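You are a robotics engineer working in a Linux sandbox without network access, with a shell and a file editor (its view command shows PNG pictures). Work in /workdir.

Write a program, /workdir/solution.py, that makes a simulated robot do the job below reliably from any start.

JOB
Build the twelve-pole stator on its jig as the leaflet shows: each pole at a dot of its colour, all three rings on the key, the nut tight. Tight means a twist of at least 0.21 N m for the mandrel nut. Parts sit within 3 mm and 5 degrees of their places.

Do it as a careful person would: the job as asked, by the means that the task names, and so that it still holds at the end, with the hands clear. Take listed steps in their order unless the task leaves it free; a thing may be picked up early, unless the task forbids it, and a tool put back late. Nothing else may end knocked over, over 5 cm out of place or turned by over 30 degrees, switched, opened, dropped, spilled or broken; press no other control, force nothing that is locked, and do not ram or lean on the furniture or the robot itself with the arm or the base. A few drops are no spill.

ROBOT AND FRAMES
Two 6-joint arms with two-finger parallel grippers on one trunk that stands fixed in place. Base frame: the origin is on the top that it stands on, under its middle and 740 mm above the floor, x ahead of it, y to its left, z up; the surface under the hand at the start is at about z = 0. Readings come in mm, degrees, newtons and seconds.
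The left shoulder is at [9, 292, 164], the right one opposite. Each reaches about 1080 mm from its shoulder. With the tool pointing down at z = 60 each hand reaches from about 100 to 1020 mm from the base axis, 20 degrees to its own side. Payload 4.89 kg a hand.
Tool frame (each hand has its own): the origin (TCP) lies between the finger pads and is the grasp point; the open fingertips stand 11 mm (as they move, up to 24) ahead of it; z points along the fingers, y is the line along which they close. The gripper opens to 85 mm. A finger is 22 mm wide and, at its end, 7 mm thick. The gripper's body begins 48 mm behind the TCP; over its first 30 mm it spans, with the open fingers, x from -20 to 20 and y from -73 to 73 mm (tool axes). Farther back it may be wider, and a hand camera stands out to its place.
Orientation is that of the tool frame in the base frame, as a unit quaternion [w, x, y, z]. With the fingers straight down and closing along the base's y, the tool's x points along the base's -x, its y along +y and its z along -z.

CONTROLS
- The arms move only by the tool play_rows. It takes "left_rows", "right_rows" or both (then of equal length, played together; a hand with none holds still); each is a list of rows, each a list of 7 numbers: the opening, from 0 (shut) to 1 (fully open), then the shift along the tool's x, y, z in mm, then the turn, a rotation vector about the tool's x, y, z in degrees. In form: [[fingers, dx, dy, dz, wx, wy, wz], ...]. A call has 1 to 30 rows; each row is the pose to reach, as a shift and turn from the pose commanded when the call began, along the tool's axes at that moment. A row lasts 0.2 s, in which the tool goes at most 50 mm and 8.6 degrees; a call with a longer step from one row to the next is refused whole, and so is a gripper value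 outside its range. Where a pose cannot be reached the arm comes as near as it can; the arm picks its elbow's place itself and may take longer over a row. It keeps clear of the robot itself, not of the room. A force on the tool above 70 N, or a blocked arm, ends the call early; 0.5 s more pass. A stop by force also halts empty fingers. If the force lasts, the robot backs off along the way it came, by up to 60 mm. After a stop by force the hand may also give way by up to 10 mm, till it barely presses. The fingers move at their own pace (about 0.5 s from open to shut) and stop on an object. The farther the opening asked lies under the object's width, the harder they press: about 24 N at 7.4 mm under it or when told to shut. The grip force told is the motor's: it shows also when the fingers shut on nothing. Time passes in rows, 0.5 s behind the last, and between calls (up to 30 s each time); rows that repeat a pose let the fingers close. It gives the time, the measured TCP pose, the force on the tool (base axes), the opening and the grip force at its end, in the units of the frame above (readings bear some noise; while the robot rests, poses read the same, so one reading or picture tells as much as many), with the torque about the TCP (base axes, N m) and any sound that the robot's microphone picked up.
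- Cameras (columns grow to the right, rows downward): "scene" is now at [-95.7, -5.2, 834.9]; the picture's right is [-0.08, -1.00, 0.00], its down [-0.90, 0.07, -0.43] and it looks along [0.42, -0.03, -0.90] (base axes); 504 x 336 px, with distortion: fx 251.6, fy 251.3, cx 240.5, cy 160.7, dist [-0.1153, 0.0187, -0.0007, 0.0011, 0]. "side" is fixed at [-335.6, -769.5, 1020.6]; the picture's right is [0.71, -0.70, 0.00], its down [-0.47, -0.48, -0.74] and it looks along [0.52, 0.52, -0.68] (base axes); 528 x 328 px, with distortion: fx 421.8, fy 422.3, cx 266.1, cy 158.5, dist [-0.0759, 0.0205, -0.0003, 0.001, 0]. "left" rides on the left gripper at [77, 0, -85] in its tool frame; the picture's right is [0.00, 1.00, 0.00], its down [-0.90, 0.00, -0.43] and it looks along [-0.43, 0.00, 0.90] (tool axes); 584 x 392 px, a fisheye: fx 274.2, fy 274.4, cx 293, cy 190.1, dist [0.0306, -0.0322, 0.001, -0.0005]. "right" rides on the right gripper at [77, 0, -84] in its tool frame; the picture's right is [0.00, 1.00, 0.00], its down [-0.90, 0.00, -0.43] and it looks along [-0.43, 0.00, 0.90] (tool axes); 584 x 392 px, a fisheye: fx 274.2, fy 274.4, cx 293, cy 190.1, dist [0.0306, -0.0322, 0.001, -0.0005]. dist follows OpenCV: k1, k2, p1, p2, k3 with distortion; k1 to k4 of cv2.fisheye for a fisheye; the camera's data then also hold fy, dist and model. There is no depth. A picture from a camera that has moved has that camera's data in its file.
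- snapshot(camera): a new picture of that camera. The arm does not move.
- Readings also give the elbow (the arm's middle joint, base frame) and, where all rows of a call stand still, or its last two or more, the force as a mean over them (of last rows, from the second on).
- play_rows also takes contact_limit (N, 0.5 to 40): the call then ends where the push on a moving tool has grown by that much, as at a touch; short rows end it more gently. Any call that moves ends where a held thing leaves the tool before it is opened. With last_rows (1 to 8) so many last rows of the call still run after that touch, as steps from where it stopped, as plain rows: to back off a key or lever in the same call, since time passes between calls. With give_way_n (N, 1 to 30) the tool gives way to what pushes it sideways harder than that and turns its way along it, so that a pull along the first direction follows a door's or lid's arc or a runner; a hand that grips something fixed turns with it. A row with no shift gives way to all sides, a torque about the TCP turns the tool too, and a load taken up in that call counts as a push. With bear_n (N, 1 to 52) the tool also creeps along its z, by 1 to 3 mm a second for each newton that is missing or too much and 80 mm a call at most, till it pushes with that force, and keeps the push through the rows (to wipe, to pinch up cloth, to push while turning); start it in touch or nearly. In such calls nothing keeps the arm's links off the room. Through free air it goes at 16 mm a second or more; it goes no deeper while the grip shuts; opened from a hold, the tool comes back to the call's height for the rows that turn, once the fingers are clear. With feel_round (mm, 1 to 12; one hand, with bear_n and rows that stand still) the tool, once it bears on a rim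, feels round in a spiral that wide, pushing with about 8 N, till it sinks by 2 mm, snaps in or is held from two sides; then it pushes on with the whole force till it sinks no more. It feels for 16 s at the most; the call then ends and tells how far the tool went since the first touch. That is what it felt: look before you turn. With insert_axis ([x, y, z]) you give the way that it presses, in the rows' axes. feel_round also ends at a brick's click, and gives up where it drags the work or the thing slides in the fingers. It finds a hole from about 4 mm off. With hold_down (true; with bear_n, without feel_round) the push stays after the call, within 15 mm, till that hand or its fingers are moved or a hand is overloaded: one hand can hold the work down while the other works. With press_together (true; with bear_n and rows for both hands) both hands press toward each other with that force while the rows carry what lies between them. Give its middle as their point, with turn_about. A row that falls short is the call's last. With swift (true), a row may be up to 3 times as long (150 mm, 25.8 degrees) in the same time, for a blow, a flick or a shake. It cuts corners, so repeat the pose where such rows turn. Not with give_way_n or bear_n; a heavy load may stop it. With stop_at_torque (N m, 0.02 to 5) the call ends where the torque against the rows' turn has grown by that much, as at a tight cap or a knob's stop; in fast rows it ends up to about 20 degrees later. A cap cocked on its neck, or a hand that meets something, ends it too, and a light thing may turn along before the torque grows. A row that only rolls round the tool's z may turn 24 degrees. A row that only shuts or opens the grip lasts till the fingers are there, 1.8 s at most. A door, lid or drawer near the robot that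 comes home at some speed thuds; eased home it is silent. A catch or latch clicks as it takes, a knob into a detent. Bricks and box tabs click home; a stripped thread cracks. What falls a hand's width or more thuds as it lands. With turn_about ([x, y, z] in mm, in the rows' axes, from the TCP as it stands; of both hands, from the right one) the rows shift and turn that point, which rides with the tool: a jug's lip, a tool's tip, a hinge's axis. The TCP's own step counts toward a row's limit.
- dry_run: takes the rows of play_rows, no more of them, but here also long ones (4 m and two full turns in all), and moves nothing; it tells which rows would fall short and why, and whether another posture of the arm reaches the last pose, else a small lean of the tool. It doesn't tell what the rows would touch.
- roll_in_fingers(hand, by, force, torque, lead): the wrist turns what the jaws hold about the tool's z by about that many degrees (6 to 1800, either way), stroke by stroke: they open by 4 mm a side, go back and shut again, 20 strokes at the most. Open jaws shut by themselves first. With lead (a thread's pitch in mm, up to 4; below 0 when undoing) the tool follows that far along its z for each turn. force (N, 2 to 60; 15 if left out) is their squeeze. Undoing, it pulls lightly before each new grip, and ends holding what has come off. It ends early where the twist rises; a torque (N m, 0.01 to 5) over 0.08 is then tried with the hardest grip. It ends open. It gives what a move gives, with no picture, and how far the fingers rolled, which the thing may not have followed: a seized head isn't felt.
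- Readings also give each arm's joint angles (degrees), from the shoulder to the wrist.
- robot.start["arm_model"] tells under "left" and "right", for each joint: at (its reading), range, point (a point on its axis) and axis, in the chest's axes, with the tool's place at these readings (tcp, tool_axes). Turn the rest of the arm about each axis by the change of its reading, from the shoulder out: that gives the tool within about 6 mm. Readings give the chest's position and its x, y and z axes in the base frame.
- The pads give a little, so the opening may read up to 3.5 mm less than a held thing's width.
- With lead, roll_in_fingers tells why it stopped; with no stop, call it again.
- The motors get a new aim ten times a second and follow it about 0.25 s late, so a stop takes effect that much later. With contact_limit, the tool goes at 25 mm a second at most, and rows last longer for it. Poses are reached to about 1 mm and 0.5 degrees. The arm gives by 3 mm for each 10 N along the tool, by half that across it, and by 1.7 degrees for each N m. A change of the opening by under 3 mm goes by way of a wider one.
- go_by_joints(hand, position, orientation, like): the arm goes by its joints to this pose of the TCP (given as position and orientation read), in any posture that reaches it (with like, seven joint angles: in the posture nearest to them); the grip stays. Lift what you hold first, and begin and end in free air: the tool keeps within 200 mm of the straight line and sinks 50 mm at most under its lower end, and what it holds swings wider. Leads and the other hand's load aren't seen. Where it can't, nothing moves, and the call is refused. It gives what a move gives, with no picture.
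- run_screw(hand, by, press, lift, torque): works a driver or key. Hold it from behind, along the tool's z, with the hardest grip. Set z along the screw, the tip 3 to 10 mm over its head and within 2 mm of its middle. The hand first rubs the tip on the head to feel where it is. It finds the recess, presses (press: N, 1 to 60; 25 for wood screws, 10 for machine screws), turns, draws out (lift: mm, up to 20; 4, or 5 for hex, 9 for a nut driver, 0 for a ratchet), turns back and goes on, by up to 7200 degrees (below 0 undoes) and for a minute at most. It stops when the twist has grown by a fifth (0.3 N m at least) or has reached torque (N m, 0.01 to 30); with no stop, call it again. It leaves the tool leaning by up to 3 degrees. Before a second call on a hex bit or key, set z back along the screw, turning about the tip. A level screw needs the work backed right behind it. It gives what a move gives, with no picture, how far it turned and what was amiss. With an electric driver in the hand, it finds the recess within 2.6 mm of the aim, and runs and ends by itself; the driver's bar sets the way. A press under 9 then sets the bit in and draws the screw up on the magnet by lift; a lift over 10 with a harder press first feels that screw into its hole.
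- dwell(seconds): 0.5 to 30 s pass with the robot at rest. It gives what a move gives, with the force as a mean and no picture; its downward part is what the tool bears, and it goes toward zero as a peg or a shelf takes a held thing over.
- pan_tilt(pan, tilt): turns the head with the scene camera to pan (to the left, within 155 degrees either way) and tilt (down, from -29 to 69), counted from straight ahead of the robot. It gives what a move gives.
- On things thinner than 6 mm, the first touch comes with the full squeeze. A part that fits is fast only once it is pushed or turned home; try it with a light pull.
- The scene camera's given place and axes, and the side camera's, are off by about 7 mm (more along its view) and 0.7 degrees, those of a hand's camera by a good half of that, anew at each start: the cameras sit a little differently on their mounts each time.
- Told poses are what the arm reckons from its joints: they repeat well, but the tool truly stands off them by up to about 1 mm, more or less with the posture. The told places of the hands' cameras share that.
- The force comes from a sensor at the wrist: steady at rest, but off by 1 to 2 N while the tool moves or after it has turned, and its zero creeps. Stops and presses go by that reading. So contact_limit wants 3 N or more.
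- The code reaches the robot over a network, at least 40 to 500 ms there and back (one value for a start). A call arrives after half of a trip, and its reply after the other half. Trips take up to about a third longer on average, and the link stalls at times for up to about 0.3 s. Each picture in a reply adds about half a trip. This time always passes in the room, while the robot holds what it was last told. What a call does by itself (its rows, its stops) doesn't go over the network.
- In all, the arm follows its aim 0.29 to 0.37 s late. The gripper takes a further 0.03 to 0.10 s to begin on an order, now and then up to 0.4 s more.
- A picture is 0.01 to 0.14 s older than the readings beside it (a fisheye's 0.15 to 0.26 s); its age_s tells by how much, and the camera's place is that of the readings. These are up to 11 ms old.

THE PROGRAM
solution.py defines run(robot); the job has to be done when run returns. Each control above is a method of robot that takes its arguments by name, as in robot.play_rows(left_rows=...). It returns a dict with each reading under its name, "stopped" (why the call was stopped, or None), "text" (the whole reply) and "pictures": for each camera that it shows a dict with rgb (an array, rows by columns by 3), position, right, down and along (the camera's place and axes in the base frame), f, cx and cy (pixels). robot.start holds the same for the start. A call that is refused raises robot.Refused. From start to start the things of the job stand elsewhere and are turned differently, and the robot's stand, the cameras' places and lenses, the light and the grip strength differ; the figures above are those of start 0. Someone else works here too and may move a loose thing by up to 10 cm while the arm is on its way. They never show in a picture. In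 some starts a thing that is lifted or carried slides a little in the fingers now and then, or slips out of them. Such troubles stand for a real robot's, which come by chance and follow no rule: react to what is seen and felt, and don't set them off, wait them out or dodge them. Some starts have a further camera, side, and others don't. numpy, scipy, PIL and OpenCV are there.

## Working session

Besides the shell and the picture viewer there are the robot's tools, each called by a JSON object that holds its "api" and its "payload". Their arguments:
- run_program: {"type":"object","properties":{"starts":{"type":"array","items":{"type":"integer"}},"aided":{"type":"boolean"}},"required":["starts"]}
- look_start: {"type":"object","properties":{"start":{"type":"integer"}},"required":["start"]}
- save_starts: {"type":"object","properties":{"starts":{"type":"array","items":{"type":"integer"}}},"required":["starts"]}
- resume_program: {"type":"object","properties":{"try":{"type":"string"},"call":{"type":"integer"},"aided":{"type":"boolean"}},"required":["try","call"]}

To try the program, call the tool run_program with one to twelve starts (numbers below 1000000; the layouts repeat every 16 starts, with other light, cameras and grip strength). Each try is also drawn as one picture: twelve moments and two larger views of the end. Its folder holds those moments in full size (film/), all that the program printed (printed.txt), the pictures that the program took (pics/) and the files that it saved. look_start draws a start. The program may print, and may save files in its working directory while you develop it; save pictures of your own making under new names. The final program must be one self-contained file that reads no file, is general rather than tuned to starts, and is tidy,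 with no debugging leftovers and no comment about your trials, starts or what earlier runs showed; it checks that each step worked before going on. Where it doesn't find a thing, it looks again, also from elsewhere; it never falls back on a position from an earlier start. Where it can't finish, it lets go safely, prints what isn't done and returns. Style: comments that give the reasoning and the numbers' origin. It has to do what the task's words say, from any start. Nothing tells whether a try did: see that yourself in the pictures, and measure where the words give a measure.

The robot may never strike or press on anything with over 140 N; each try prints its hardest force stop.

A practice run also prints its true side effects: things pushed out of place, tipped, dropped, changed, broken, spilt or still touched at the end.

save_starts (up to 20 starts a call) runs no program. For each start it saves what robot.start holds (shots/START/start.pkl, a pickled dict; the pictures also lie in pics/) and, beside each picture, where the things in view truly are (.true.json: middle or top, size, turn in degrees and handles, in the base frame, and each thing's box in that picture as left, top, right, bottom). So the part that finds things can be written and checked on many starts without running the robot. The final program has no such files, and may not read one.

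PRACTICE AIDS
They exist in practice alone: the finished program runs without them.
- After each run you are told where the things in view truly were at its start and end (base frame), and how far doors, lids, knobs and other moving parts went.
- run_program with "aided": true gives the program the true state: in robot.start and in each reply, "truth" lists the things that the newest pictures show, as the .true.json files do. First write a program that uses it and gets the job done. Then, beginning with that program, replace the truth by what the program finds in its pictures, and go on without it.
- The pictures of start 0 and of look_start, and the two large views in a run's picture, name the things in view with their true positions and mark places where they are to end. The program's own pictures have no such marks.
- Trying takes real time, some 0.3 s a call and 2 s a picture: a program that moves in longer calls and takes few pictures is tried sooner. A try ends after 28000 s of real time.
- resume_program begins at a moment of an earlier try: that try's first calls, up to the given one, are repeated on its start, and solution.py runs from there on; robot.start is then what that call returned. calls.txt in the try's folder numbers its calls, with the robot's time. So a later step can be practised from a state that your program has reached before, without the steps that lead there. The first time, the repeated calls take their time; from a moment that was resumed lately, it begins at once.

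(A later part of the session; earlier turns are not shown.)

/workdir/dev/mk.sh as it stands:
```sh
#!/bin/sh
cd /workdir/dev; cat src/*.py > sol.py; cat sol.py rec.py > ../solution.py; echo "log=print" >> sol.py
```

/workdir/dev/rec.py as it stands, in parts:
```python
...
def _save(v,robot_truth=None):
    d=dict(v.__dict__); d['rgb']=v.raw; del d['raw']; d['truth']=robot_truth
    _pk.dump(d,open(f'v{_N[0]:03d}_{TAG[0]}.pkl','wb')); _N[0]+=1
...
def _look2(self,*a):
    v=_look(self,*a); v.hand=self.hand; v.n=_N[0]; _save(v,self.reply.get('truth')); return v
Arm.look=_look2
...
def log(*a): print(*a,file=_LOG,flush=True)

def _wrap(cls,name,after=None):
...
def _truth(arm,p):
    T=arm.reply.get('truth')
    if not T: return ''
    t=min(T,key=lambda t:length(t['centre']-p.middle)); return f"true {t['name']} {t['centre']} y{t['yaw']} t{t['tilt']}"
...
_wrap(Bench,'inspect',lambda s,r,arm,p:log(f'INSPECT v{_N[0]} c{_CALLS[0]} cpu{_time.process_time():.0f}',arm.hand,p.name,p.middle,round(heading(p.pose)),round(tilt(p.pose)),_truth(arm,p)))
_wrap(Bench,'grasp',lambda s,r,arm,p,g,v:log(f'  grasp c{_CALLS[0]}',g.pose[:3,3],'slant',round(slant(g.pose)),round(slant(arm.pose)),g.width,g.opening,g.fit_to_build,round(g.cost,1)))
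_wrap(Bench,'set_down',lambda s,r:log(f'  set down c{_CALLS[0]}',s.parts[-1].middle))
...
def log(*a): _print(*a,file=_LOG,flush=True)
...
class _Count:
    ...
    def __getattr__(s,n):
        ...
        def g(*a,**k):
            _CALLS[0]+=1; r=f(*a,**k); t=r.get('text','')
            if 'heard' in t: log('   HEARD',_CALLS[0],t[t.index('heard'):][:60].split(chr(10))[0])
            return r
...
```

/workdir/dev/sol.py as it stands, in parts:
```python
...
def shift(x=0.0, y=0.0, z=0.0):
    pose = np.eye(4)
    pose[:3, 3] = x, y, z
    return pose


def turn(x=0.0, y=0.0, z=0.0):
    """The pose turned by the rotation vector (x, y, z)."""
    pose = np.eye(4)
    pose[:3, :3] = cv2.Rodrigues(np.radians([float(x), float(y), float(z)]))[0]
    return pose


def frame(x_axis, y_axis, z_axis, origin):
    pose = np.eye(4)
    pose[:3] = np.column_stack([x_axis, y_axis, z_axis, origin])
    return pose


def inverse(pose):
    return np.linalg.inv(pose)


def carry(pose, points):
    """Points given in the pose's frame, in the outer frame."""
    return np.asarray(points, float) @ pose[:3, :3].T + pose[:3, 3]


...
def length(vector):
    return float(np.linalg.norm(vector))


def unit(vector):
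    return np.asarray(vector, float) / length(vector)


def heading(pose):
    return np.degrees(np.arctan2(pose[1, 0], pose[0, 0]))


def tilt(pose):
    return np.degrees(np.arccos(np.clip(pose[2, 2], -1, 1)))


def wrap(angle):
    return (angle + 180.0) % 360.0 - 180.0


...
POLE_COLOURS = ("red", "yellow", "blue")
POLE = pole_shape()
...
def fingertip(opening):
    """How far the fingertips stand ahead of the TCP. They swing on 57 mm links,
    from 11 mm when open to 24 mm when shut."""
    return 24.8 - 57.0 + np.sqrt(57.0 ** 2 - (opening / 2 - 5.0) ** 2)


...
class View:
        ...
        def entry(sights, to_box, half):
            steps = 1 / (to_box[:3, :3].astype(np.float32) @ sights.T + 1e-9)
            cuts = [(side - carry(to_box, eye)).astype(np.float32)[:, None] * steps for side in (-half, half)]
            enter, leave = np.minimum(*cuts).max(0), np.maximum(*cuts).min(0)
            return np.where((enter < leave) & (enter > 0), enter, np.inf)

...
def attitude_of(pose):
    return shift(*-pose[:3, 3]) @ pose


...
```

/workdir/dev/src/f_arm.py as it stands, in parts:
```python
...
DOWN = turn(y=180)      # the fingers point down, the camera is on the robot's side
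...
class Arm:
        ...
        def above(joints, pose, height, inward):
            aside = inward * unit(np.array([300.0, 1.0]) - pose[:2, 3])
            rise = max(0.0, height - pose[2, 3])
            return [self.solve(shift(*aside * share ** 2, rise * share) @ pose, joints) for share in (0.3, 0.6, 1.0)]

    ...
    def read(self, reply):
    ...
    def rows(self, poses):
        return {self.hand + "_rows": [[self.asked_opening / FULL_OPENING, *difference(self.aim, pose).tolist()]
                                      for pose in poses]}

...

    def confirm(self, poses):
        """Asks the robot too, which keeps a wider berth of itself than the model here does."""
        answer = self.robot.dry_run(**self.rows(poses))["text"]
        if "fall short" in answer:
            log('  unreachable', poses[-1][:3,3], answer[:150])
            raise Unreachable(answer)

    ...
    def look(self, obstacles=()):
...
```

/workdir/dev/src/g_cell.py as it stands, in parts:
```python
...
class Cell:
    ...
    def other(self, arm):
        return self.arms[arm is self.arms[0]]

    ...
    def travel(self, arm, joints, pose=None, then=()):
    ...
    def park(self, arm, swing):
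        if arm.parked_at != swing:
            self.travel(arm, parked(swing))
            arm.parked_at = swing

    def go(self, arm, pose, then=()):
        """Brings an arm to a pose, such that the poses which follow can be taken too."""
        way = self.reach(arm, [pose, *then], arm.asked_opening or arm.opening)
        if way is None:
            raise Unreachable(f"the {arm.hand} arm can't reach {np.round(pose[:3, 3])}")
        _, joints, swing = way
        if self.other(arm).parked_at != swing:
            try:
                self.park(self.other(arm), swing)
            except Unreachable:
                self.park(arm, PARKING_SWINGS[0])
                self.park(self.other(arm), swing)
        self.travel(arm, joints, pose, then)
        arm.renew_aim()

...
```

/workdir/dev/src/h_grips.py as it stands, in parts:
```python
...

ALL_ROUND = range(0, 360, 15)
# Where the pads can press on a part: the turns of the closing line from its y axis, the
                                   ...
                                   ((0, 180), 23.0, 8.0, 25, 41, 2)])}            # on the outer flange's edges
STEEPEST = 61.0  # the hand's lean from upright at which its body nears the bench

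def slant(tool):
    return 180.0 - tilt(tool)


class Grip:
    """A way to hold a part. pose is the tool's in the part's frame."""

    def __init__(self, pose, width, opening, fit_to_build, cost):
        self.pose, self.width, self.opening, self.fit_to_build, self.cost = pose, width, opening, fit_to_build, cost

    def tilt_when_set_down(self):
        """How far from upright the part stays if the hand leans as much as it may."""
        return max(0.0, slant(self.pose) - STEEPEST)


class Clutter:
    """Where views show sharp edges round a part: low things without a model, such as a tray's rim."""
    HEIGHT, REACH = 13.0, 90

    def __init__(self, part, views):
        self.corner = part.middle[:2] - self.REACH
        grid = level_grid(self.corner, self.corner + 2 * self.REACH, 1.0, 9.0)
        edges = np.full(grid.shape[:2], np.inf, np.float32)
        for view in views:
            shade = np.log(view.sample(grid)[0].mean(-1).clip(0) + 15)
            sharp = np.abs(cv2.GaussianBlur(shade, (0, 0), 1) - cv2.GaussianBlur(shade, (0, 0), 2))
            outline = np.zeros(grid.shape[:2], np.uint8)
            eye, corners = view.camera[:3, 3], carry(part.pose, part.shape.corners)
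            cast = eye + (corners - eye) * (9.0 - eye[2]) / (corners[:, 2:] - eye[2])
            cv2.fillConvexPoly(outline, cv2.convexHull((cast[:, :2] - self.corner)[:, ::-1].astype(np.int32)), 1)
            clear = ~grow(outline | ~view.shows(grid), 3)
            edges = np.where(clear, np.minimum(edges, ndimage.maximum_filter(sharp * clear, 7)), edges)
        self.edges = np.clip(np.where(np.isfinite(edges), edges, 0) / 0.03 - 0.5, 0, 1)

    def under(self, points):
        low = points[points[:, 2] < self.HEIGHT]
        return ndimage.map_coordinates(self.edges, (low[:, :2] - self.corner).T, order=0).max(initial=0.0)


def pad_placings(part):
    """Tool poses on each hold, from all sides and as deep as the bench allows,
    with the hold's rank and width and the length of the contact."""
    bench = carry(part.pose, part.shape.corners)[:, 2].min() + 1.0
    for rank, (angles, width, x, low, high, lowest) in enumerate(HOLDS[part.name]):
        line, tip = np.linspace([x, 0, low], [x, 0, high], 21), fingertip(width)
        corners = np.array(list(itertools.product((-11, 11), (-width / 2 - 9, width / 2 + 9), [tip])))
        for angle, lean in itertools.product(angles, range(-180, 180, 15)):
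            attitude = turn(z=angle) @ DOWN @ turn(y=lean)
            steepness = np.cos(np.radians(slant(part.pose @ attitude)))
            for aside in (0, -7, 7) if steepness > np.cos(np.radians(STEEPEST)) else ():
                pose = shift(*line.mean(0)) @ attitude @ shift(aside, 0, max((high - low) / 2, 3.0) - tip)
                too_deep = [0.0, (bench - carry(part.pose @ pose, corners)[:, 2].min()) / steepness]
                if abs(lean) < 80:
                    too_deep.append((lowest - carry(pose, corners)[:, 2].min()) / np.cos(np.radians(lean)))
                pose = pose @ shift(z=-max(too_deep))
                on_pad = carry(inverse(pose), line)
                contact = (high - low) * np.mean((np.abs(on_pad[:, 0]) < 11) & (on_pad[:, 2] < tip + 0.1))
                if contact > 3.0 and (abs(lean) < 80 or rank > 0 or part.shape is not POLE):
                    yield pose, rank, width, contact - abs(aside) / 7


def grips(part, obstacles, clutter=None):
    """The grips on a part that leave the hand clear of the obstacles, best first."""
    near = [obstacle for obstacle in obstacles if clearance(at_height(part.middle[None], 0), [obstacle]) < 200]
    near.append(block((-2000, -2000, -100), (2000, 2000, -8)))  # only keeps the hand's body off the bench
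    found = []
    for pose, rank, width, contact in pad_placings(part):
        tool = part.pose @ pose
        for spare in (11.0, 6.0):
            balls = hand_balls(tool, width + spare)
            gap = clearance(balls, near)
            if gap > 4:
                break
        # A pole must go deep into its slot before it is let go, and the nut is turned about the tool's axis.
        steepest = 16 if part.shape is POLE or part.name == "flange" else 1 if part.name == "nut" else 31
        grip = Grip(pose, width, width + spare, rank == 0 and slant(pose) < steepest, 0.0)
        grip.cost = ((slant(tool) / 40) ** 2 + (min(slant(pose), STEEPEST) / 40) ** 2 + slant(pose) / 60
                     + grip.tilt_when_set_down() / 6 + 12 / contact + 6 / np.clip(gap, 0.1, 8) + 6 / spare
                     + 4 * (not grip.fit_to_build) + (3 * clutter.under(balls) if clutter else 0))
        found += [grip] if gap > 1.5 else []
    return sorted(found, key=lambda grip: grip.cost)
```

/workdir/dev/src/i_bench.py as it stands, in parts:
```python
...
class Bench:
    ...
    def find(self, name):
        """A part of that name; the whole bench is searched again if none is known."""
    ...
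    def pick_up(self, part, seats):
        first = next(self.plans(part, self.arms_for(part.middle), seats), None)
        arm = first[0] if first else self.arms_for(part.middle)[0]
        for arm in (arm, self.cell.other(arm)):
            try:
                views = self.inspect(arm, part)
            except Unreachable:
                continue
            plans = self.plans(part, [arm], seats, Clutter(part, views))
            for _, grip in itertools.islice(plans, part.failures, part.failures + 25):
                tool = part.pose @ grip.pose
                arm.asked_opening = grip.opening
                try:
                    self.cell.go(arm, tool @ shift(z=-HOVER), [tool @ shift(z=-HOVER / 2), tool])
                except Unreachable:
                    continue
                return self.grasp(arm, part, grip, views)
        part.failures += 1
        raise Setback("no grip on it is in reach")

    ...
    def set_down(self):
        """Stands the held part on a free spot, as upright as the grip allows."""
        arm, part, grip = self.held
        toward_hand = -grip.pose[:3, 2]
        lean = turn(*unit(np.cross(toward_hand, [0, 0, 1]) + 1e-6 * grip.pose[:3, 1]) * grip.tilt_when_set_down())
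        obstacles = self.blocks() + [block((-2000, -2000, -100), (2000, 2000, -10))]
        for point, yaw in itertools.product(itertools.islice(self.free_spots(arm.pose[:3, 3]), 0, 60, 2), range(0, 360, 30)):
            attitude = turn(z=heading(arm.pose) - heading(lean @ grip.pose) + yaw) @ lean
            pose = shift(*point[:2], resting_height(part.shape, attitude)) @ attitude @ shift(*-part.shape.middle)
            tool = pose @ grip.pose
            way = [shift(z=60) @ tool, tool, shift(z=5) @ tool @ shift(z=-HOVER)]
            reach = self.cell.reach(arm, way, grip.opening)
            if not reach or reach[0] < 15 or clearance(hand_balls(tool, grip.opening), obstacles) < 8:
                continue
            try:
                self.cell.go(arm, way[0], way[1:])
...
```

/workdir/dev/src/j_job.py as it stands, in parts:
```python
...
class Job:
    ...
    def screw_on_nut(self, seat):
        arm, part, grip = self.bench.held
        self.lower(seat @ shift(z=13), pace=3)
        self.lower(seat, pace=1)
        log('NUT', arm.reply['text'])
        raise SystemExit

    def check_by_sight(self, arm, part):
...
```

```bash
cd /workdir/dev
python3 - <<'E'
p='src/h_grips.py'; s=open(p).read()
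old=s[s.index("ALL_ROUND = "):s.index("STEEPEST = ")]
new='''def all_round(step, x=0.0, start=0):
    return [shift(x) @ turn(z=angle) for angle in range(start, 360, step)]


# Where the pads can press on a part. A hold has frames in which the pads close along y
# and touch along z; then the width, the lowest and highest z of the contact, and the z
# that the pads must stay above. Only a part's first hold leaves room for building it in.
HOLDS = {
    "hub": [(all_round(30), 58.0, 5, 20, 1)],                                        # on the teeth
    "flange": [(all_round(15), 33.8, 9, 16.7, 7), (all_round(15), 56.8, 0, 3.5, -9)],  # on the boss, on the rim
    "star ring": [(all_round(15), 54.0, 1.8, 8.4, 1.5)],                             # above the tabs
    "terminal ring": [(all_round(15), 57.0, 1.5, 8, 1)],
    "nut": [(all_round(15), 30.0, 10, 21.5, 4)],                                     # on the head
    **dict.fromkeys(POLE_COLOURS, [
        (all_round(180, start=90), 20.6, 32.4, 41.4, 29),                            # on the flanges, above the steel
        (all_round(180, -1.2, 90), 30.0, 9, 27, 2),                                  # on dovetail and shoe
        (all_round(180, 9.5), 25.0, 7.5, 27.5, 2),                                   # on the shoe's edges
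        (all_round(180, 8.0), 22.6, 30, 41, 29),                                     # on the outer flange's edges
        ([shift(z=20.7) @ turn(x=angle) for angle in (90, -90)], 41.4, -7, 7, -30)])}  # on top and bottom
'''
s=s.replace(old,new)
old=s[s.index("class Grip:"):s.index("class Clutter")]
new='''class Grip:
    """A way to hold a part. pose is the tool's in the part's frame."""

    def __init__(self, part, pose, rank, width, opening):
        self.pose, self.width, self.opening = pose, width, opening
        # A pole must go deep into its slot before it is let go, and the nut is turned about the tool's axis.
        steepest = 16 if part.shape is POLE or part.name == "flange" else 1 if part.name == "nut" else 31
        self.fit_to_build = rank == 0 and slant(pose) < steepest
        # The attitude in which the part can be set down: as upright as the hand's lean
        # allows, but as it lay if a finger would come under it.
        lean = unit(np.cross([0, 0, 1], pose[:3, 2]) + 1e-6 * pose[:3, 1]) * max(0.0, slant(pose) - STEEPEST)
        self.resting = turn(*lean) if abs(pose[2, 1]) < 0.5 else attitude_of(part.pose)


'''
s=s.replace(old,new)
old=s[s.index("    for rank, (angles, width, x, low"):s.index("def grips(")]
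new='''    for rank, (frames, width, low, high, lowest) in enumerate(HOLDS[part.name]):
        line, tip = np.linspace([0, 0, low], [0, 0, high], 21), fingertip(width)
        corners = np.array(list(itertools.product((-11, 11), (-width / 2 - 9, width / 2 + 9), [tip])))
        for hold, lean in itertools.product(frames, range(-180, 180, 15)):
            attitude = DOWN @ turn(y=lean)
            steepness = np.cos(np.radians(slant(part.pose @ hold @ attitude)))
            for aside in (0, -7, 7) if steepness > np.cos(np.radians(STEEPEST)) else ():
                pose = shift(*line.mean(0)) @ attitude @ shift(aside, 0, max((high - low) / 2, 3.0) - tip)
                too_deep = [0.0, (bench - carry(part.pose @ hold @ pose, corners)[:, 2].min()) / steepness]
                if abs(lean) < 80:
                    too_deep.append((lowest - carry(pose, corners)[:, 2].min()) / np.cos(np.radians(lean)))
                pose = pose @ shift(z=-max(too_deep))
                on_pad = carry(inverse(pose), line)
                contact = (high - low) * np.mean((np.abs(on_pad[:, 0]) < 11) & (on_pad[:, 2] < tip + 0.1))
                # From the side, pads that must stay above a pole's steel would reach onto it.
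                if contact > 3.0 and (abs(lean) < 80 or lowest < 20):
                    yield hold @ pose, rank, width, contact - abs(aside) / 7


'''
s=s.replace(old,new)
old=s[s.index("        # A pole must go deep into its slot before it is let go, and the nut is turned about the tool's axis.\n        steepest = 16 if part.shape is POLE or part.name == \"flange\" else 1 if part.name == \"nut\" else 31\n        grip"):]
new='''        grip = Grip(part, pose, rank, width, width + spare)
        cost = ((slant(tool) / 40) ** 2 + (slant(grip.resting @ pose) / 40) ** 2 + slant(pose) / 60
                + tilt(grip.resting) / 6 + 12 / contact + 6 / np.clip(gap, 0.1, 8) + 6 / spare
                + 4 * (not grip.fit_to_build) + (3 * clutter.under(balls) if clutter else 0))
        found += [(cost, grip)] if gap > 1.5 else []
    return [grip for _, grip in sorted(found, key=lambda entry: entry[0])]

'''
s=s.replace(old,new)
open(p,'w').write(s)

p='src/i_bench.py'; s=open(p).read()
s=s.replace('''        toward_hand = -grip.pose[:3, 2]
        lean = turn(*unit(np.cross(toward_hand, [0, 0, 1]) + 1e-6 * grip.pose[:3, 1]) * grip.tilt_when_set_down())
''','')
s=s.replace("heading(lean @ grip.pose) + yaw) @ lean","heading(grip.resting @ grip.pose) + yaw) @ grip.resting")
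s=s.replace("part.failures + 25","part.failures + 150")
open(p,'w').write(s)

p='src/f_arm.py'; s=open(p).read()
s=s.replace('''    def confirm(self, poses):
        """Asks the robot too, which keeps a wider berth of itself than the model here does."""
        answer = self.robot.dry_run(**self.rows(poses))["text"]
        if "fall short" in answer:
''','''    def confirm(self, poses, by_any_way=False):
        """Asks the robot too, which keeps a wider berth of itself than the model here does."""
        answer = self.robot.dry_run(**self.rows(poses))["text"]
        if "fall short" in answer and not (by_any_way and "another posture" in answer):
''').replace("answer[:150])","answer[answer.find('('):][:110])")
open(p,'w').write(s)
p='src/g_cell.py'; s=open(p).read()
s=s.replace('''                self.park(self.other(arm), swing)
        self.travel(''','''                self.park(self.other(arm), swing)
        if then:
            arm.confirm([min(then, key=lambda pose: pose[2, 3])], by_any_way=True)
        self.travel(''')
open(p,'w').write(s)
p='src/j_job.py'; s=open(p).read()
s=s.replace('''        log('NUT', arm.reply['text'])
        raise SystemExit
''','''        log('NUT', _CALLS, arm.reply['text'])
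        arm.look()
        raise SystemExit
''')
open(p,'w').write(s)

p='rec.py'; s=open(p).read()
s=s.replace("_save(v,self.reply.get('truth'))","_save(v,_T[0])").replace("_N=[0];","_T=[None]; _N=[0];")
s=s.replace("T=arm.reply.get('truth')","T=_T[0]").replace("t=r.get('text','')","t=r.get('text',''); _T[0]=r.get('truth') or _T[0]")
s=s.replace(",round(g.cost,1))",")")
s+='''
def _held(s,r,view):
    if not _T[0] or not s.held: return
    arm,p,g=s.held; e=view.tool@inverse(g.pose); h={'terminal ring':18,'star ring':10,'flange':18}.get(p.name,p.shape.height)
    m=carry(e,[-1.18*(p.shape is POLE),0,h/2]); t=min(_T[0],key=lambda t:length(t['centre']-m))
    log('  trueheld v%d'%view.n,view.tool[:3,:3].T@(t['centre']-m),'yaw',round(wrap(t['yaw']+90*(p.shape is not POLE)-heading(e))),'tilt',t['tilt'],round(arm.opening,1))
_wrap(Bench,'see_held',_held)
'''
open(p,'w').write(s)
E
sed -i 's/,round(g.cost,1)//' tg.py; sh mk.sh; OMP_NUM_THREADS=1 python3 tg.py 0 11
```

```text
0 yellow [283.5  92.9  20. ] right [-0.08  0.   34.09] 30 26 25.0 36.0 False 0.3
0 red [126.8  -55.86  21.  ] left [ 0.   12.25 55.56] 15 15 20.6 31.6 True 0.4
0 time 5
11 red [ 194.83 -219.86   25.  ] left [-0.   -0.   56.95] 0 0 20.6 26.6 True 0.4
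11 blue [57.55 86.04 21.  ] right [ 9.5 -0.  31.8] 0 0 25.0 36.0 False 0.2
11 time 5
```

{"api": "run_program", "payload": {"starts": [9,3,7], "aided": true}}

```text
start 9: the program ran to its end; ended at 1482 s after 836 calls; force stops 0; side effects: sg nut is still touched; picture: runs/012_start9/film.png
truly, at the start (base frame, mm): slotted hub middle [393.0, 3.0, 10.0], turned 144.0 degrees; red pole middle [289.0, -253.0, 25.0], turned -65.0 degrees; yellow pole middle [371.0, 338.0, 21.0], turned 65.0 degrees; blue pole middle [310.0, 178.0, 25.0], turned 67.0 degrees; red pole middle [180.0, -167.0, 22.0], turned -56.0 degrees; yellow pole middle [417.0, 127.0, 25.0], turned -165.0 degrees; blue pole middle [68.0, -285.0, 21.0], turned 131.0 degrees; red pole middle [351.0, 110.0, 25.0], turned -165.0 degrees; yellow pole middle [401.0, 187.0, 25.0], turned -165.0 degrees; blue pole middle [271.0, -324.0, 25.0], turned -130.0 degrees; red pole middle [124.0, 318.0, 21.0], turned -96.0 degrees; yellow pole middle [122.0, -255.0, 21.0], turned 11.0 degrees; blue pole middle [307.0, -203.0, 25.0], turned 180.0 degrees; locking flange middle [160.0, 220.0, 9.0], turned 7.0 degrees; star ring middle [450.0, -108.0, 5.0], turned -147.0 degrees; terminal ring middle [477.0, -249.0, 9.0], turned 108.0 degrees
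truly, at the end (base frame, mm): slotted hub middle [275.0, -30.0, 28.0], turned 91.0 degrees; red pole middle [285.0, -67.0, 31.0], turned -77.0 degrees; yellow pole middle [246.0, -3.0, 31.0], turned 138.0 degrees; blue pole middle [284.0, 8.0, 31.0], turned 75.0 degrees; red pole middle [312.0, -20.0, 31.0], turned 14.0 degrees; yellow pole middle [247.0, -58.0, 31.0], turned -135.0 degrees; blue pole middle [265.0, -68.0, 31.0], turned -105.0 degrees; red pole middle [264.0, 7.0, 31.0], turned 107.0 degrees; yellow pole middle [302.0, -57.0, 31.0], turned -47.0 degrees; blue pole middle [312.0, -40.0, 31.0], turned -19.0 degrees; red pole middle [237.0, -40.0, 31.0], turned -165.0 degrees; yellow pole middle [302.0, -2.0, 31.0], turned 43.0 degrees; blue pole middle [237.0, -20.0, 31.0], turned 165.0 degrees; locking flange middle [275.0, -30.0, 47.0], turned 90.0 degrees; star ring middle [275.0, -30.0, 60.0], turned 90.0 degrees; terminal ring middle [275.0, -30.0, 73.0], turned 89.0 degrees
hub: the left arm stopped: stopped in row 3 (left hand): the held thing left the tool; the commanded pose is now the measured one
yellow: it doesn't go into its slot
blue: it doesn't go into its slot

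start 3: the program ran to its end; ended at 1131 s after 693 calls; force stops 0; side effects: sg nut is still touched; picture: runs/012_start3/film.png
truly, at the start (base frame, mm): slotted hub middle [385.0, -37.0, 10.0], turned 43.0 degrees; red pole middle [307.0, -265.0, 25.0], turned 180.0 degrees; yellow pole middle [316.0, 296.0, 25.0], turned 105.0 degrees; blue pole middle [256.0, 211.0, 25.0], turned -157.0 degrees; red pole middle [157.0, -153.0, 21.0], turned 38.0 degrees; yellow pole middle [338.0, 153.0, 25.0], turned 175.0 degrees; blue pole middle [107.0, -249.0, 21.0], turned -154.0 degrees; red pole middle [132.0, 110.0, 21.0], turned 97.0 degrees; yellow pole middle [344.0, 215.0, 25.0], turned 175.0 degrees; blue pole middle [342.0, -439.0, 21.0], turned -156.0 degrees; red pole middle [155.0, 211.0, 21.0], turned -144.0 degrees; yellow pole middle [75.0, -181.0, 21.0], turned 148.0 degrees; blue pole middle [281.0, -181.0, 25.0], turned 2.0 degrees; locking flange middle [458.0, 257.0, 9.0], turned 71.0 degrees; star ring middle [434.0, -195.0, 5.0], turned 61.0 degrees; terminal ring middle [414.0, -299.0, 9.0], turned 107.0 degrees
truly, at the end (base frame, mm): slotted hub middle [275.0, -30.0, 28.0], turned 89.0 degrees; red pole middle [237.0, -39.0, 31.0], turned -167.0 degrees; yellow pole middle [247.0, -57.0, 31.0], turned -135.0 degrees; blue pole middle [237.0, -20.0, 31.0], turned 165.0 degrees; red pole middle [313.0, -20.0, 31.0], turned 14.0 degrees; yellow pole middle [247.0, -3.0, 31.0], turned 136.0 degrees; blue pole middle [285.0, 8.0, 31.0], turned 76.0 degrees; red pole middle [265.0, 8.0, 31.0], turned 106.0 degrees; yellow pole middle [302.0, -57.0, 31.0], turned -43.0 degrees; blue pole middle [264.0, -68.0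, 31.0], turned -106.0 degrees; red pole middle [285.0, -68.0, 31.0], turned -75.0 degrees; yellow pole middle [303.0, -2.0, 31.0], turned 45.0 degrees; blue pole middle [312.0, -40.0, 31.0], turned -14.0 degrees; locking flange middle [275.0, -30.0, 47.0], turned 90.0 degrees; star ring middle [275.0, -30.0, 60.0], turned 90.0 degrees; terminal ring middle [275.0, -30.0, 73.0], turned 90.0 degrees
red: the fingers shut to 32.1 mm, not 20.6 mm
red: it is not where it was

start 7: the program ran to its end; ended at 1275 s after 676 calls; force stops 0; side effects: sg nut is still touched; picture: runs/012_start7/film.png
truly, at the start (base frame, mm): slotted hub middle [481.0, 298.0, 10.0], turned 85.0 degrees; red pole middle [329.0, -288.0, 25.0], turned -72.0 degrees; yellow pole middle [371.0, 363.0, 21.0], turned 121.0 degrees; blue pole middle [55.0, 175.0, 21.0], turned -149.0 degrees; red pole middle [268.0, -201.0, 25.0], turned 164.0 degrees; yellow pole middle [324.0, 120.0, 25.0], turned -115.0 degrees; blue pole middle [235.0, -321.0, 25.0], turned 164.0 degrees; red pole middle [135.0, 83.0, 21.0], turned 99.0 degrees; yellow pole middle [311.0, 216.0, 25.0], turned 46.0 degrees; blue pole middle [315.0, -355.0, 25.0], turned 135.0 degrees; red pole middle [245.0, 375.0, 21.0], turned 37.0 degrees; yellow pole middle [255.0, -243.0, 25.0], turned -123.0 degrees; blue pole middle [361.0, -204.0, 25.0], turned -158.0 degrees; locking flange middle [406.0, -16.0, 9.0], turned -78.0 degrees; star ring middle [462.0, -131.0, 5.0], turned 41.0 degrees; terminal ring middle [458.0, -249.0, 9.0], turned -68.0 degrees
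truly, at the end (base frame, mm): slotted hub middle [275.0, -30.0, 28.0], turned 91.0 degrees; red pole middle [285.0, -68.0, 31.0], turned -77.0 degrees; yellow pole middle [302.0, -2.0, 31.0], turned 45.0 degrees; blue pole middle [313.0, -40.0, 31.0], turned -18.0 degrees; red pole middle [237.0, -41.0, 31.0], turned -162.0 degrees; yellow pole middle [247.0, -58.0, 31.0], turned -135.0 degrees; blue pole middle [237.0, -21.0, 31.0], turned 171.0 degrees; red pole middle [264.0, 7.0, 31.0], turned 108.0 degrees; yellow pole middle [247.0, -3.0, 31.0], turned 137.0 degrees; blue pole middle [285.0, 8.0, 31.0], turned 74.0 degrees; red pole middle [313.0, -20.0, 31.0], turned 14.0 degrees; yellow pole middle [303.0, -57.0, 31.0], turned -45.0 degrees; blue pole middle [265.0, -68.0, 31.0], turned -105.0 degrees; locking flange middle [275.0, -30.0, 47.0], turned 91.0 degrees; star ring middle [275.0, -30.0, 60.0], turned 90.0 degrees; terminal ring middle [275.0, -30.0, 73.0], turned 90.0 degrees
yellow: it is not where it was
```

```bash
cd /workdir; grep -v "lower False\|dots\|unreach" runs/012_start9/log.txt | cut -c1-150 | sed 's/  */ /g'
```

```text
left [ 0.39 -2.77 6.43 -0.38 0.19 -0.09] [274.26 -29.63 0.13] 179.94
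right [-4.35 -0.22 -2.15 -0.13 0.3 -0.06] [274.74 -30. 0.44] 179.93
stock 17 yell 415,127 t1 m0.9; red 124,316 t1 m0.9; red 350,109 t1 m1.1; yell 370,339 t1 m0.9; red 289,-254 t1 m1.0; yell 399,187 t1 m0.8; blue 310,17
INSPECT v24 c92 cpu119 left hub [392.36 3.02 9.5 ] -125 0 true slotted hub [393.0, 3.0, 10.0] y144.0 t0
PRINT v25 c101 hub: the left arm stopped: stopped in row 3 (left hand): the held thing left the tool; the commanded pose is now the measured one
stock 17 yell 415,127 t1 m1.3; red 349,111 t2 m0.7; hub 400,6 t5 m1.4; star 449,-109 t1 m1.5; red 124,316 t1 m0.9; yell 370,339 t1 m0.9; red 289,-254 
INSPECT v29 c115 cpu130 left hub [400.62 5.87 9.01] -127 0 true slotted hub [401.0, 6.0, 10.0] y143.0 t0
 grasp c124 [ 0.13 0. 24.6 ] slant 0 0 58.0 69.0 True
held [ 0.39 -0.08 -0.31 0.1 -0.39 0.07] [1.45 0.56 1. ]
 trueheld v30 [ 0.56 0.3 -0.7 ] yaw 0 tilt 0 58.0
 lower True 16.1 [-0.02 0.02 1.37 0. -0.34 0.17] [-0.5 0.2 -2.8] 58.0
 sight [ 0.2 -0.04 -1.02 -0.33 0.22 -0.21] [1.42 0.49 1. ]
 placed [274.36 -29.78 28.13] 180 true slotted hub [275.0, -30.0, 28.0] y90.0 t0
INSPECT v34 c146 cpu135 left red [ 288.62 -253.69 24.45] -64 0 true red pole [289.0, -253.0, 25.0] y-65.0 t0
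 grasp c157 [-0. -0.16 57.24] slant 0 0 20.8 31.6 True
held [-0.55 -0.14 1.81 0.11 -1.63 -0.49] [1.2 0.59 0.91]
 trueheld v35 [-0.04 -0.42 -0.93] yaw 0 tilt 0 20.8
 press -1.9 [-0.4 1.85 3.03]
 sight [ 1.84 0.69 -0.26 0.43 0.73 0.34] [1.21 0.57 0.93]
 placed [284.51 -68.05 31.13] -75 true red pole [286.0, -69.0, 31.0] y-75.0 t1
INSPECT v39 c178 cpu140 left red [ 180.57 -167.49 20.76] -56 10 true red pole [180.0, -167.0, 22.0] y-56.0 t10
 grasp c191 [ 0. 0.03 57.21] slant 0 10 20.8 31.6 True
held [-2.09 -0.18 1.82 -0.06 0.24 0.18] [1. 0.53 0.88]
 trueheld v40 [-0.64 -0.62 -1.41] yaw 1 tilt 0 20.8
 press -1.1 [-0.65 0.72 4.89]
 sight [ 0.24 0.1 -0.5 0.83 0.21 -1.14] [1.23 0.56 0.86]
 placed [312.71 -19.51 31.13] 15 true red pole [312.0, -20.0, 31.0] y14.0 t0
INSPECT v44 c221 cpu146 right red [124.25 316.73 20.75] -97 0 true red pole [124.0, 318.0, 21.0] y-96.0 t0
 grasp c244 [14.3 -0. 55.07] slant 0 0 22.9 33.6 False
 set down c251 [180. 320. 20.7]
INSPECT v47 c260 cpu157 right red [180.11 320.69 21.4 ] -96 0 true red pole [180.0, 322.0, 21.0] y-96.0 t0
 grasp c273 [ 0. 0.14 57.18] slant 0 0 20.8 31.6 True
held [-1.27 -0.27 2.71 0.01 -0.56 -0.03] [1.67 0.53 0.84]
 trueheld v48 [0.24 0.26 0.12] yaw 0 tilt 0 20.8
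 press -0.8 [-1.28 -1.17 6.47]
 sight [-0.04 -0.48 -0.15 -0.86 0.67 -1.21] [1.29 0.57 0.9 ]
 placed [236.54 -40.2 31.44] -165 true red pole [237.0, -40.0, 31.0] y-166.0 t0
INSPECT v52 c300 cpu163 left red [349.53 109.69 23.91] -166 0 true red pole [351.0, 110.0, 25.0] y-165.0 t0
 grasp c309 [ 0. 1.35 57.59] slant 0 0 20.8 31.6 True
held [-0.89 -0.21 1.48 0.41 0.21 -0.07] [1.36 0.58 0.82]
 trueheld v53 [ 0.3 -0.03 -0.69] yaw 0 tilt 0 20.8
 press -1.1 [-0.35 0.97 5.48]
 sight [-0.15 -0.61 -0.07 0.06 0.13 -1.3 ] [1.04 0.51 0.93]
 placed [264.22 8.75 31.13] 105 true red pole [265.0, 8.0, 31.0] y105.0 t0
INSPECT v57 c332 cpu168 left yellow [415.15 126.46 23.88] -166 0 true yellow pole [417.0, 127.0, 25.0] y-165.0 t0
 grasp c341 [ 0. 1.06 57.51] slant 0 0 20.8 31.6 True
held [-0.1 -0.16 2.12 0.06 -1.14 -0.11] [1.29 0.57 0.74]
 trueheld v58 [ 0.34 -0.59 0.49] yaw 0 tilt 0 20.8
 press -0.9 [-0.96 0.58 4.83]
 sight [ 0.1 -0.16 -0.41 -0.35 0.06 -0.55] [1.31 0.53 0.89]
 placed [246.41 -57.78 31.13] -135 true yellow pole [248.0, -58.0, 31.0] y-135.0 t0
INSPECT v62 c364 cpu173 left yellow [370.93 338.94 20.12] 65 0 true yellow pole [371.0, 338.0, 21.0] y65.0 t0
 grasp c375 [-0. -1.26 57.1 ] slant 0 0 20.8 31.6 True
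held [-0.25 0.1 3.81 0.38 2.88 0.23] [1.19 0.58 0.61]
 trueheld v63 [0.12 0.26 5. ] yaw 0 tilt 0 20.8
 press -1.2 [ 0.21 -0.46 5.42]
 sight [ 0.17 0.2 -0.58 0.34 0.55 -1.15] [1.43 0.54 0.9 ]
 placed [246.4 -1.39 31.13] 135 true yellow pole [247.0, -2.0, 31.0] y135.0 t0
INSPECT v67 c402 cpu180 left yellow [399.6 186.66 24.47] -166 0 true yellow pole [401.0, 187.0, 25.0] y-165.0 t0
 grasp c411 [ 0. 1.81 57.16] slant 0 0 20.8 31.6 True
held [-0.45 -0.17 0.72 0.11 1.11 0.02] [1.3 0.72 0.92]
 trueheld v68 [ 0.39 -0.67 -0.85] yaw 0 tilt 1 20.8
 lower True 24.4 [ 1.82 -0.76 5.21 -0.26 -0.02 -0.17] [ 0.7 -0.3 0.8] 20.8
 lower True 24.4 [ 0.72 -1.16 3.11 -0.27 0.24 -0.02] [-0.7 0.1 1. ] 20.8
 lower True 24.4 [ 0.72 -1.24 5.21 -0.27 0.24 -0.02] [-0.3 0. 1. ] 20.8
 lower True 24.4 [ 1.16 -0.96 5.21 -0.32 0.13 -0.02] [0.3 0.2 0.5] 20.8
 lower True 24.4 [ 0.96 -0.75 5.11 -0.32 0.13 -0.02] [0.6 0.1 0.8] 20.8
 lower True 24.4 [ 1.03 -1.3 5.41 -0.32 0.13 -0.02] [ 0. -0.2 0.8] 20.8
 lower True 24.4 [ 0.87 -0.59 5.11 -0.21 0.09 -0.02] [ 0.2 -0.4 0.6] 20.8
PRINT v69 c438 yellow: it doesn't go into its slot
 set down c447 [140. -80. 20.7]
INSPECT v71 c454 cpu192 left yellow [139.86 -79.87 19.84] -45 0 true yellow pole [140.0, -80.0, 21.0] y-45.0 t0
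 grasp c465 [ 0. 0.19 56.94] slant 0 0 20.8 31.6 True
held [-0.58 -0.03 0.45 -0.32 0.65 0.13] [1.35 0.69 0.92]
 trueheld v72 [-0.13 -0.63 -0.34] yaw 0 tilt 0 20.8
 press -1.0 [-0.52 0.86 5.5 ]
 sight [ 0.03 -0.17 -0.45 -0.18 0.82 -0.81] [1.3 0.57 0.95]
 placed [302.38 -57.85 31.13] -45 true yellow pole [303.0, -58.0, 31.0] y-45.0 t0
INSPECT v76 c488 cpu199 left yellow [ 123.06 -254.51 19.94] 12 0 true yellow pole [122.0, -255.0, 21.0] y11.0 t0
 grasp c497 [ 0. 0.14 56.73] slant 0 0 20.8 31.6 True
held [-0.67 -0.15 1.16 -0. -1.24 0.07] [1.11 0.57 0.76]
 trueheld v77 [-0.46 -0.31 -0.93] yaw 0 tilt 0 20.8
 press -1.0 [-1.18 0.67 5.96]
 sight [-0.46 0.15 -0.03 -0.38 -0. 0.92] [1.17 0.58 0.9 ]
 placed [302.29 -1.59 31.13] 45 true yellow pole [302.0, -3.0, 31.0] y45.0 t0
INSPECT v81 c518 cpu206 left blue [ 305.68 -202.76 24.13] 180 0 true blue pole [307.0, -203.0, 25.0] y180.0 t0
 grasp c527 [-0. -0.22 57.13] slant 0 0 20.8 31.6 True
held [-0.91 -0.09 1.5 -0.37 0.79 -0.3 ] [1.46 0.68 0.55]
 trueheld v82 [-0.39 0.26 -0.63] yaw 0 tilt 0 20.8
 press -0.8 [-3.15 1.72 8.8 ]
 sight [ 0.21 -1.78 -0. -0.8 0.25 -4.73] [0.82 0.47 0.67]
 placed [236.11 -19.21 31.13] 165 true blue pole [237.0, -20.0, 31.0] y165.0 t0
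INSPECT v86 c555 cpu212 right blue [310.58 178.72 25.7 ] 66 0 true blue pole [310.0, 178.0, 25.0] y67.0 t0
 grasp c566 [ 0. 4.25 57.51] slant 0 0 20.8 31.6 True
held [-0.82 -0.16 2.32 -0.27 0.71 -0.29] [1.33 0.67 0.69]
 trueheld v87 [-0.23 -0.39 0.37] yaw 0 tilt 0 20.8
 lower True 24.7 [ 1.16 3.93 6.13 0.37 -0.18 0.01] [ 0.2 -0.1 0.6] 20.8
 lower True 24.7 [ 1.16 3.81 6.03 0.37 -0.18 -0.1 ] [0.3 0. 1.1] 20.8
 lower True 24.7 [ 0.97 4.5 6.22 0.48 -0.17 -0.1 ] [0.2 0.3 1.2] 20.8
 lower True 24.7 [ 0.77 4.12 6.12 0.48 -0.17 -0.1 ] [-0.2 -0.1 0.6] 20.8
 lower True 24.7 [ 0.6 4.72 6.12 0.48 -0.17 -0.1 ] [-0.3 0.4 1. ] 20.8
 lower True 24.7 [ 1.4 3.04 6.15 0.03 -0.23 0.01] [0.6 0.2 1.2] 20.8
 lower True 24.7 [0.71 3.87 3.74 0.23 0.03 0.01] [ 0.3 -0.7 1.2] 20.8
PRINT v88 c591 blue: it doesn't go into its slot
 set down c600 [140. 20. 20.7]
INSPECT v90 c611 cpu226 right blue [139.73 20.26 20.84] 75 0 true blue pole [139.0, 19.0, 21.0] y75.0 t0
 grasp c620 [-0. -0.17 56.5 ] slant 0 0 20.8 31.6 True
held [-1.54 -0.27 2.59 -0.07 -0.03 -0.21] [1.35 0.74 0.73]
 trueheld v91 [-0.39 -0.59 0.3 ] yaw 0 tilt 0 20.8
 press -0.6 [-1.28 -1.94 5.78]
 sight [ 0.28 0.31 0.04 -0.5 0.12 0.31] [1.12 0.58 0.83]
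 placed [285.05 8.18 31.44] 75 true blue pole [285.0, 8.0, 31.0] y75.0 t0
INSPECT v95 c647 cpu233 left blue [ 66.63 -283.86 19.45] 131 0 true blue pole [68.0, -285.0, 21.0] y131.0 t0
 grasp c658 [-0. -6.97 56.58] slant 0 0 20.8 31.6 True
held [ 0.45 -0.06 0.7 0.11 4.93 0.34] [1.32 0.62 0.55]
 trueheld v96 [-0.25 0.19 -1.47] yaw 0 tilt 0 20.8
 press -0.7 [-0.35 1.06 5.92]
 sight [-0.13 0.01 0.05 -0.06 0.05 -1.49] [1.27 0.57 0.88]
 placed [263.88 -68.1 31.13] -105 true blue pole [265.0, -67.0, 31.0] y-106.0 t0
INSPECT v100 c681 cpu239 left blue [ 269.38 -324.75 24.15] -130 0 true blue pole [271.0, -324.0, 25.0] y-130.0 t0
 grasp c690 [ 0. 0.1 55.91] slant 0 0 20.8 31.6 True
held [-0.62 -0.02 1.53 -0.29 1.84 0.09] [1.17 0.7 0.83]
 trueheld v101 [ 0.45 -0.73 -0.41] yaw 0 tilt 1 20.8
 press -1.0 [-0.73 0.67 5.63]
 sight [-0.58 -1.47 0.12 -0.53 0.47 -6.02] [1.11 0.55 0.8 ]
 placed [312.77 -40.09 31.13] -15 true blue pole [312.0, -41.0, 31.0] y-20.0 t0
INSPECT v105 c717 cpu244 right flange [159.7 220.27 8.73] 97 0 true locking flange [160.0, 220.0, 9.0] y7.0 t0
 grasp c726 [ 0.35 0. 32.68] slant 0 0 34.1 44.8 True
held [-0.86 -0.3 0.9 -0.17 -1.2 -0. ] [1.21 0.65 1. ]
 trueheld v106 [ 0.39 -0.03 0.31] yaw 0 tilt 0 34.1
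 sight [ 0.28 -0.02 0.13 0.28 -0.21 0. ] [0.84 0.63 1. ]
 placed [274.74 -30. 46.94] 180 true locking flange [275.0, -30.0, 47.0] y90.0 t0
INSPECT v110 c747 cpu248 right star ring [ 449.72 -108.64 5.15] -57 0 true star ring [450.0, -108.0, 5.0] y-147.0 t0
 grasp c756 [-0.12 0. 22.28] slant 0 0 53.9 65.0 True
held [ 0.13 -0.36 0.37 -0.32 0.39 0.65] [1.63 0.75 0.94]
 trueheld v111 [0.3 0.26 1.32] yaw 0 tilt 0 53.9
 lower True 53.4 [ 0.12 -0.26 2.38 0.11 0.11 -0.15] [ 0.3 -0.3 0.4] 53.9
 sight [-0.03 -0.12 -0.41 0.15 0.86 -0.12] [1.44 0.73 1.02]
 placed [274.74 -30. 59.94] 180 true star ring [275.0, -30.0, 60.0] y90.0 t0
INSPECT v115 c780 cpu254 right terminal ring [ 476.74 -249.12 4.85] -162 0 true terminal ring [477.0, -249.0, 9.0] y108.0 t0
 grasp c791 [ 0.01 0. 21.56] slant 0 0 56.7 68.0 True
held [-0.15 -0.37 -0.37 0.26 1.11 -0.01] [1.04 0.63 0.86]
 trueheld v116 [-0.58 0.22 0.04] yaw -1 tilt 0 56.7
 sight [ 0.26 0.14 -0.32 -0.13 -0.05 -0.91] [0.67 0.54 0.76]
 placed [274.74 -30. 68.44] 180 true terminal ring [275.0, -30.0, 73.0] y89.0 t0
INSPECT v120 c816 cpu257 right nut [ 427.13 -369.98 10.55] 0 5 true red pole [285.0, -67.0, 31.0] y-77.0 t0
 grasp c827 [-0.09 -0.32 34.29] slant 0 7 30.7 41.0 True
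held [-0.52 -0.94 -0.06 0.99 1.97 -0. ] [0.98 0.6 1. ]
 trueheld v121 [ 0.06 0.73 28.46] yaw -1 tilt 0 30.7
 lower True 72.4 [-0.02 0.27 6.17 0.09 0.07 0.21] [0.9 0.1 0.1] 30.1
NUT [835] t: 1482.0
left_position: [235.0, 133.4, 678.7]
left_orientation: [0.0, 0.302, 0.953, 0.001]
left_wrist_force: [-9.8, -1.4, 4.3]
left_moment: [0.31, -1.4, 0.04]
left_width: 85.2
left_grasp_force: 0.1
left_joint angles: [35.2, -0.1, 0.0, 32.3, 32.2, 90.1, 0.0]
left_elbow: [55.0, 415.1, 588.8]
right_position: [274.8, -29.9, 112.9]
right_orientation: [0.001, 0.793, 0.61, 0.0]
right_wrist_force: [0.9, 0.1, 0.1]
right_moment: [-0.05, 0.07, -0.01]
right_width: 30.1
right_grasp_force: 31.8
right_joint angles: [43.7, 1.4, 0.0, 125.2, 126.5, 90.1, 148.6]
right_elbow: [62.9, -408.0, 589.1]
right joints allow a turn about the tool's z of: [20.0, -320.0]
chest position: [0.1, 0.0, 163.9]
chest axes: [[1.0, 0.0, 0.0], [0.0, 1.0, 0.0], [0.0, 0.0, 1.0]]
head pan, tilt: [3.0, 66.6]
stopped in row 10 (right hand): the force on the tool changed by as much as was asked; the commanded pose now lies on the row's line, as far along as 
END cpu 258
```

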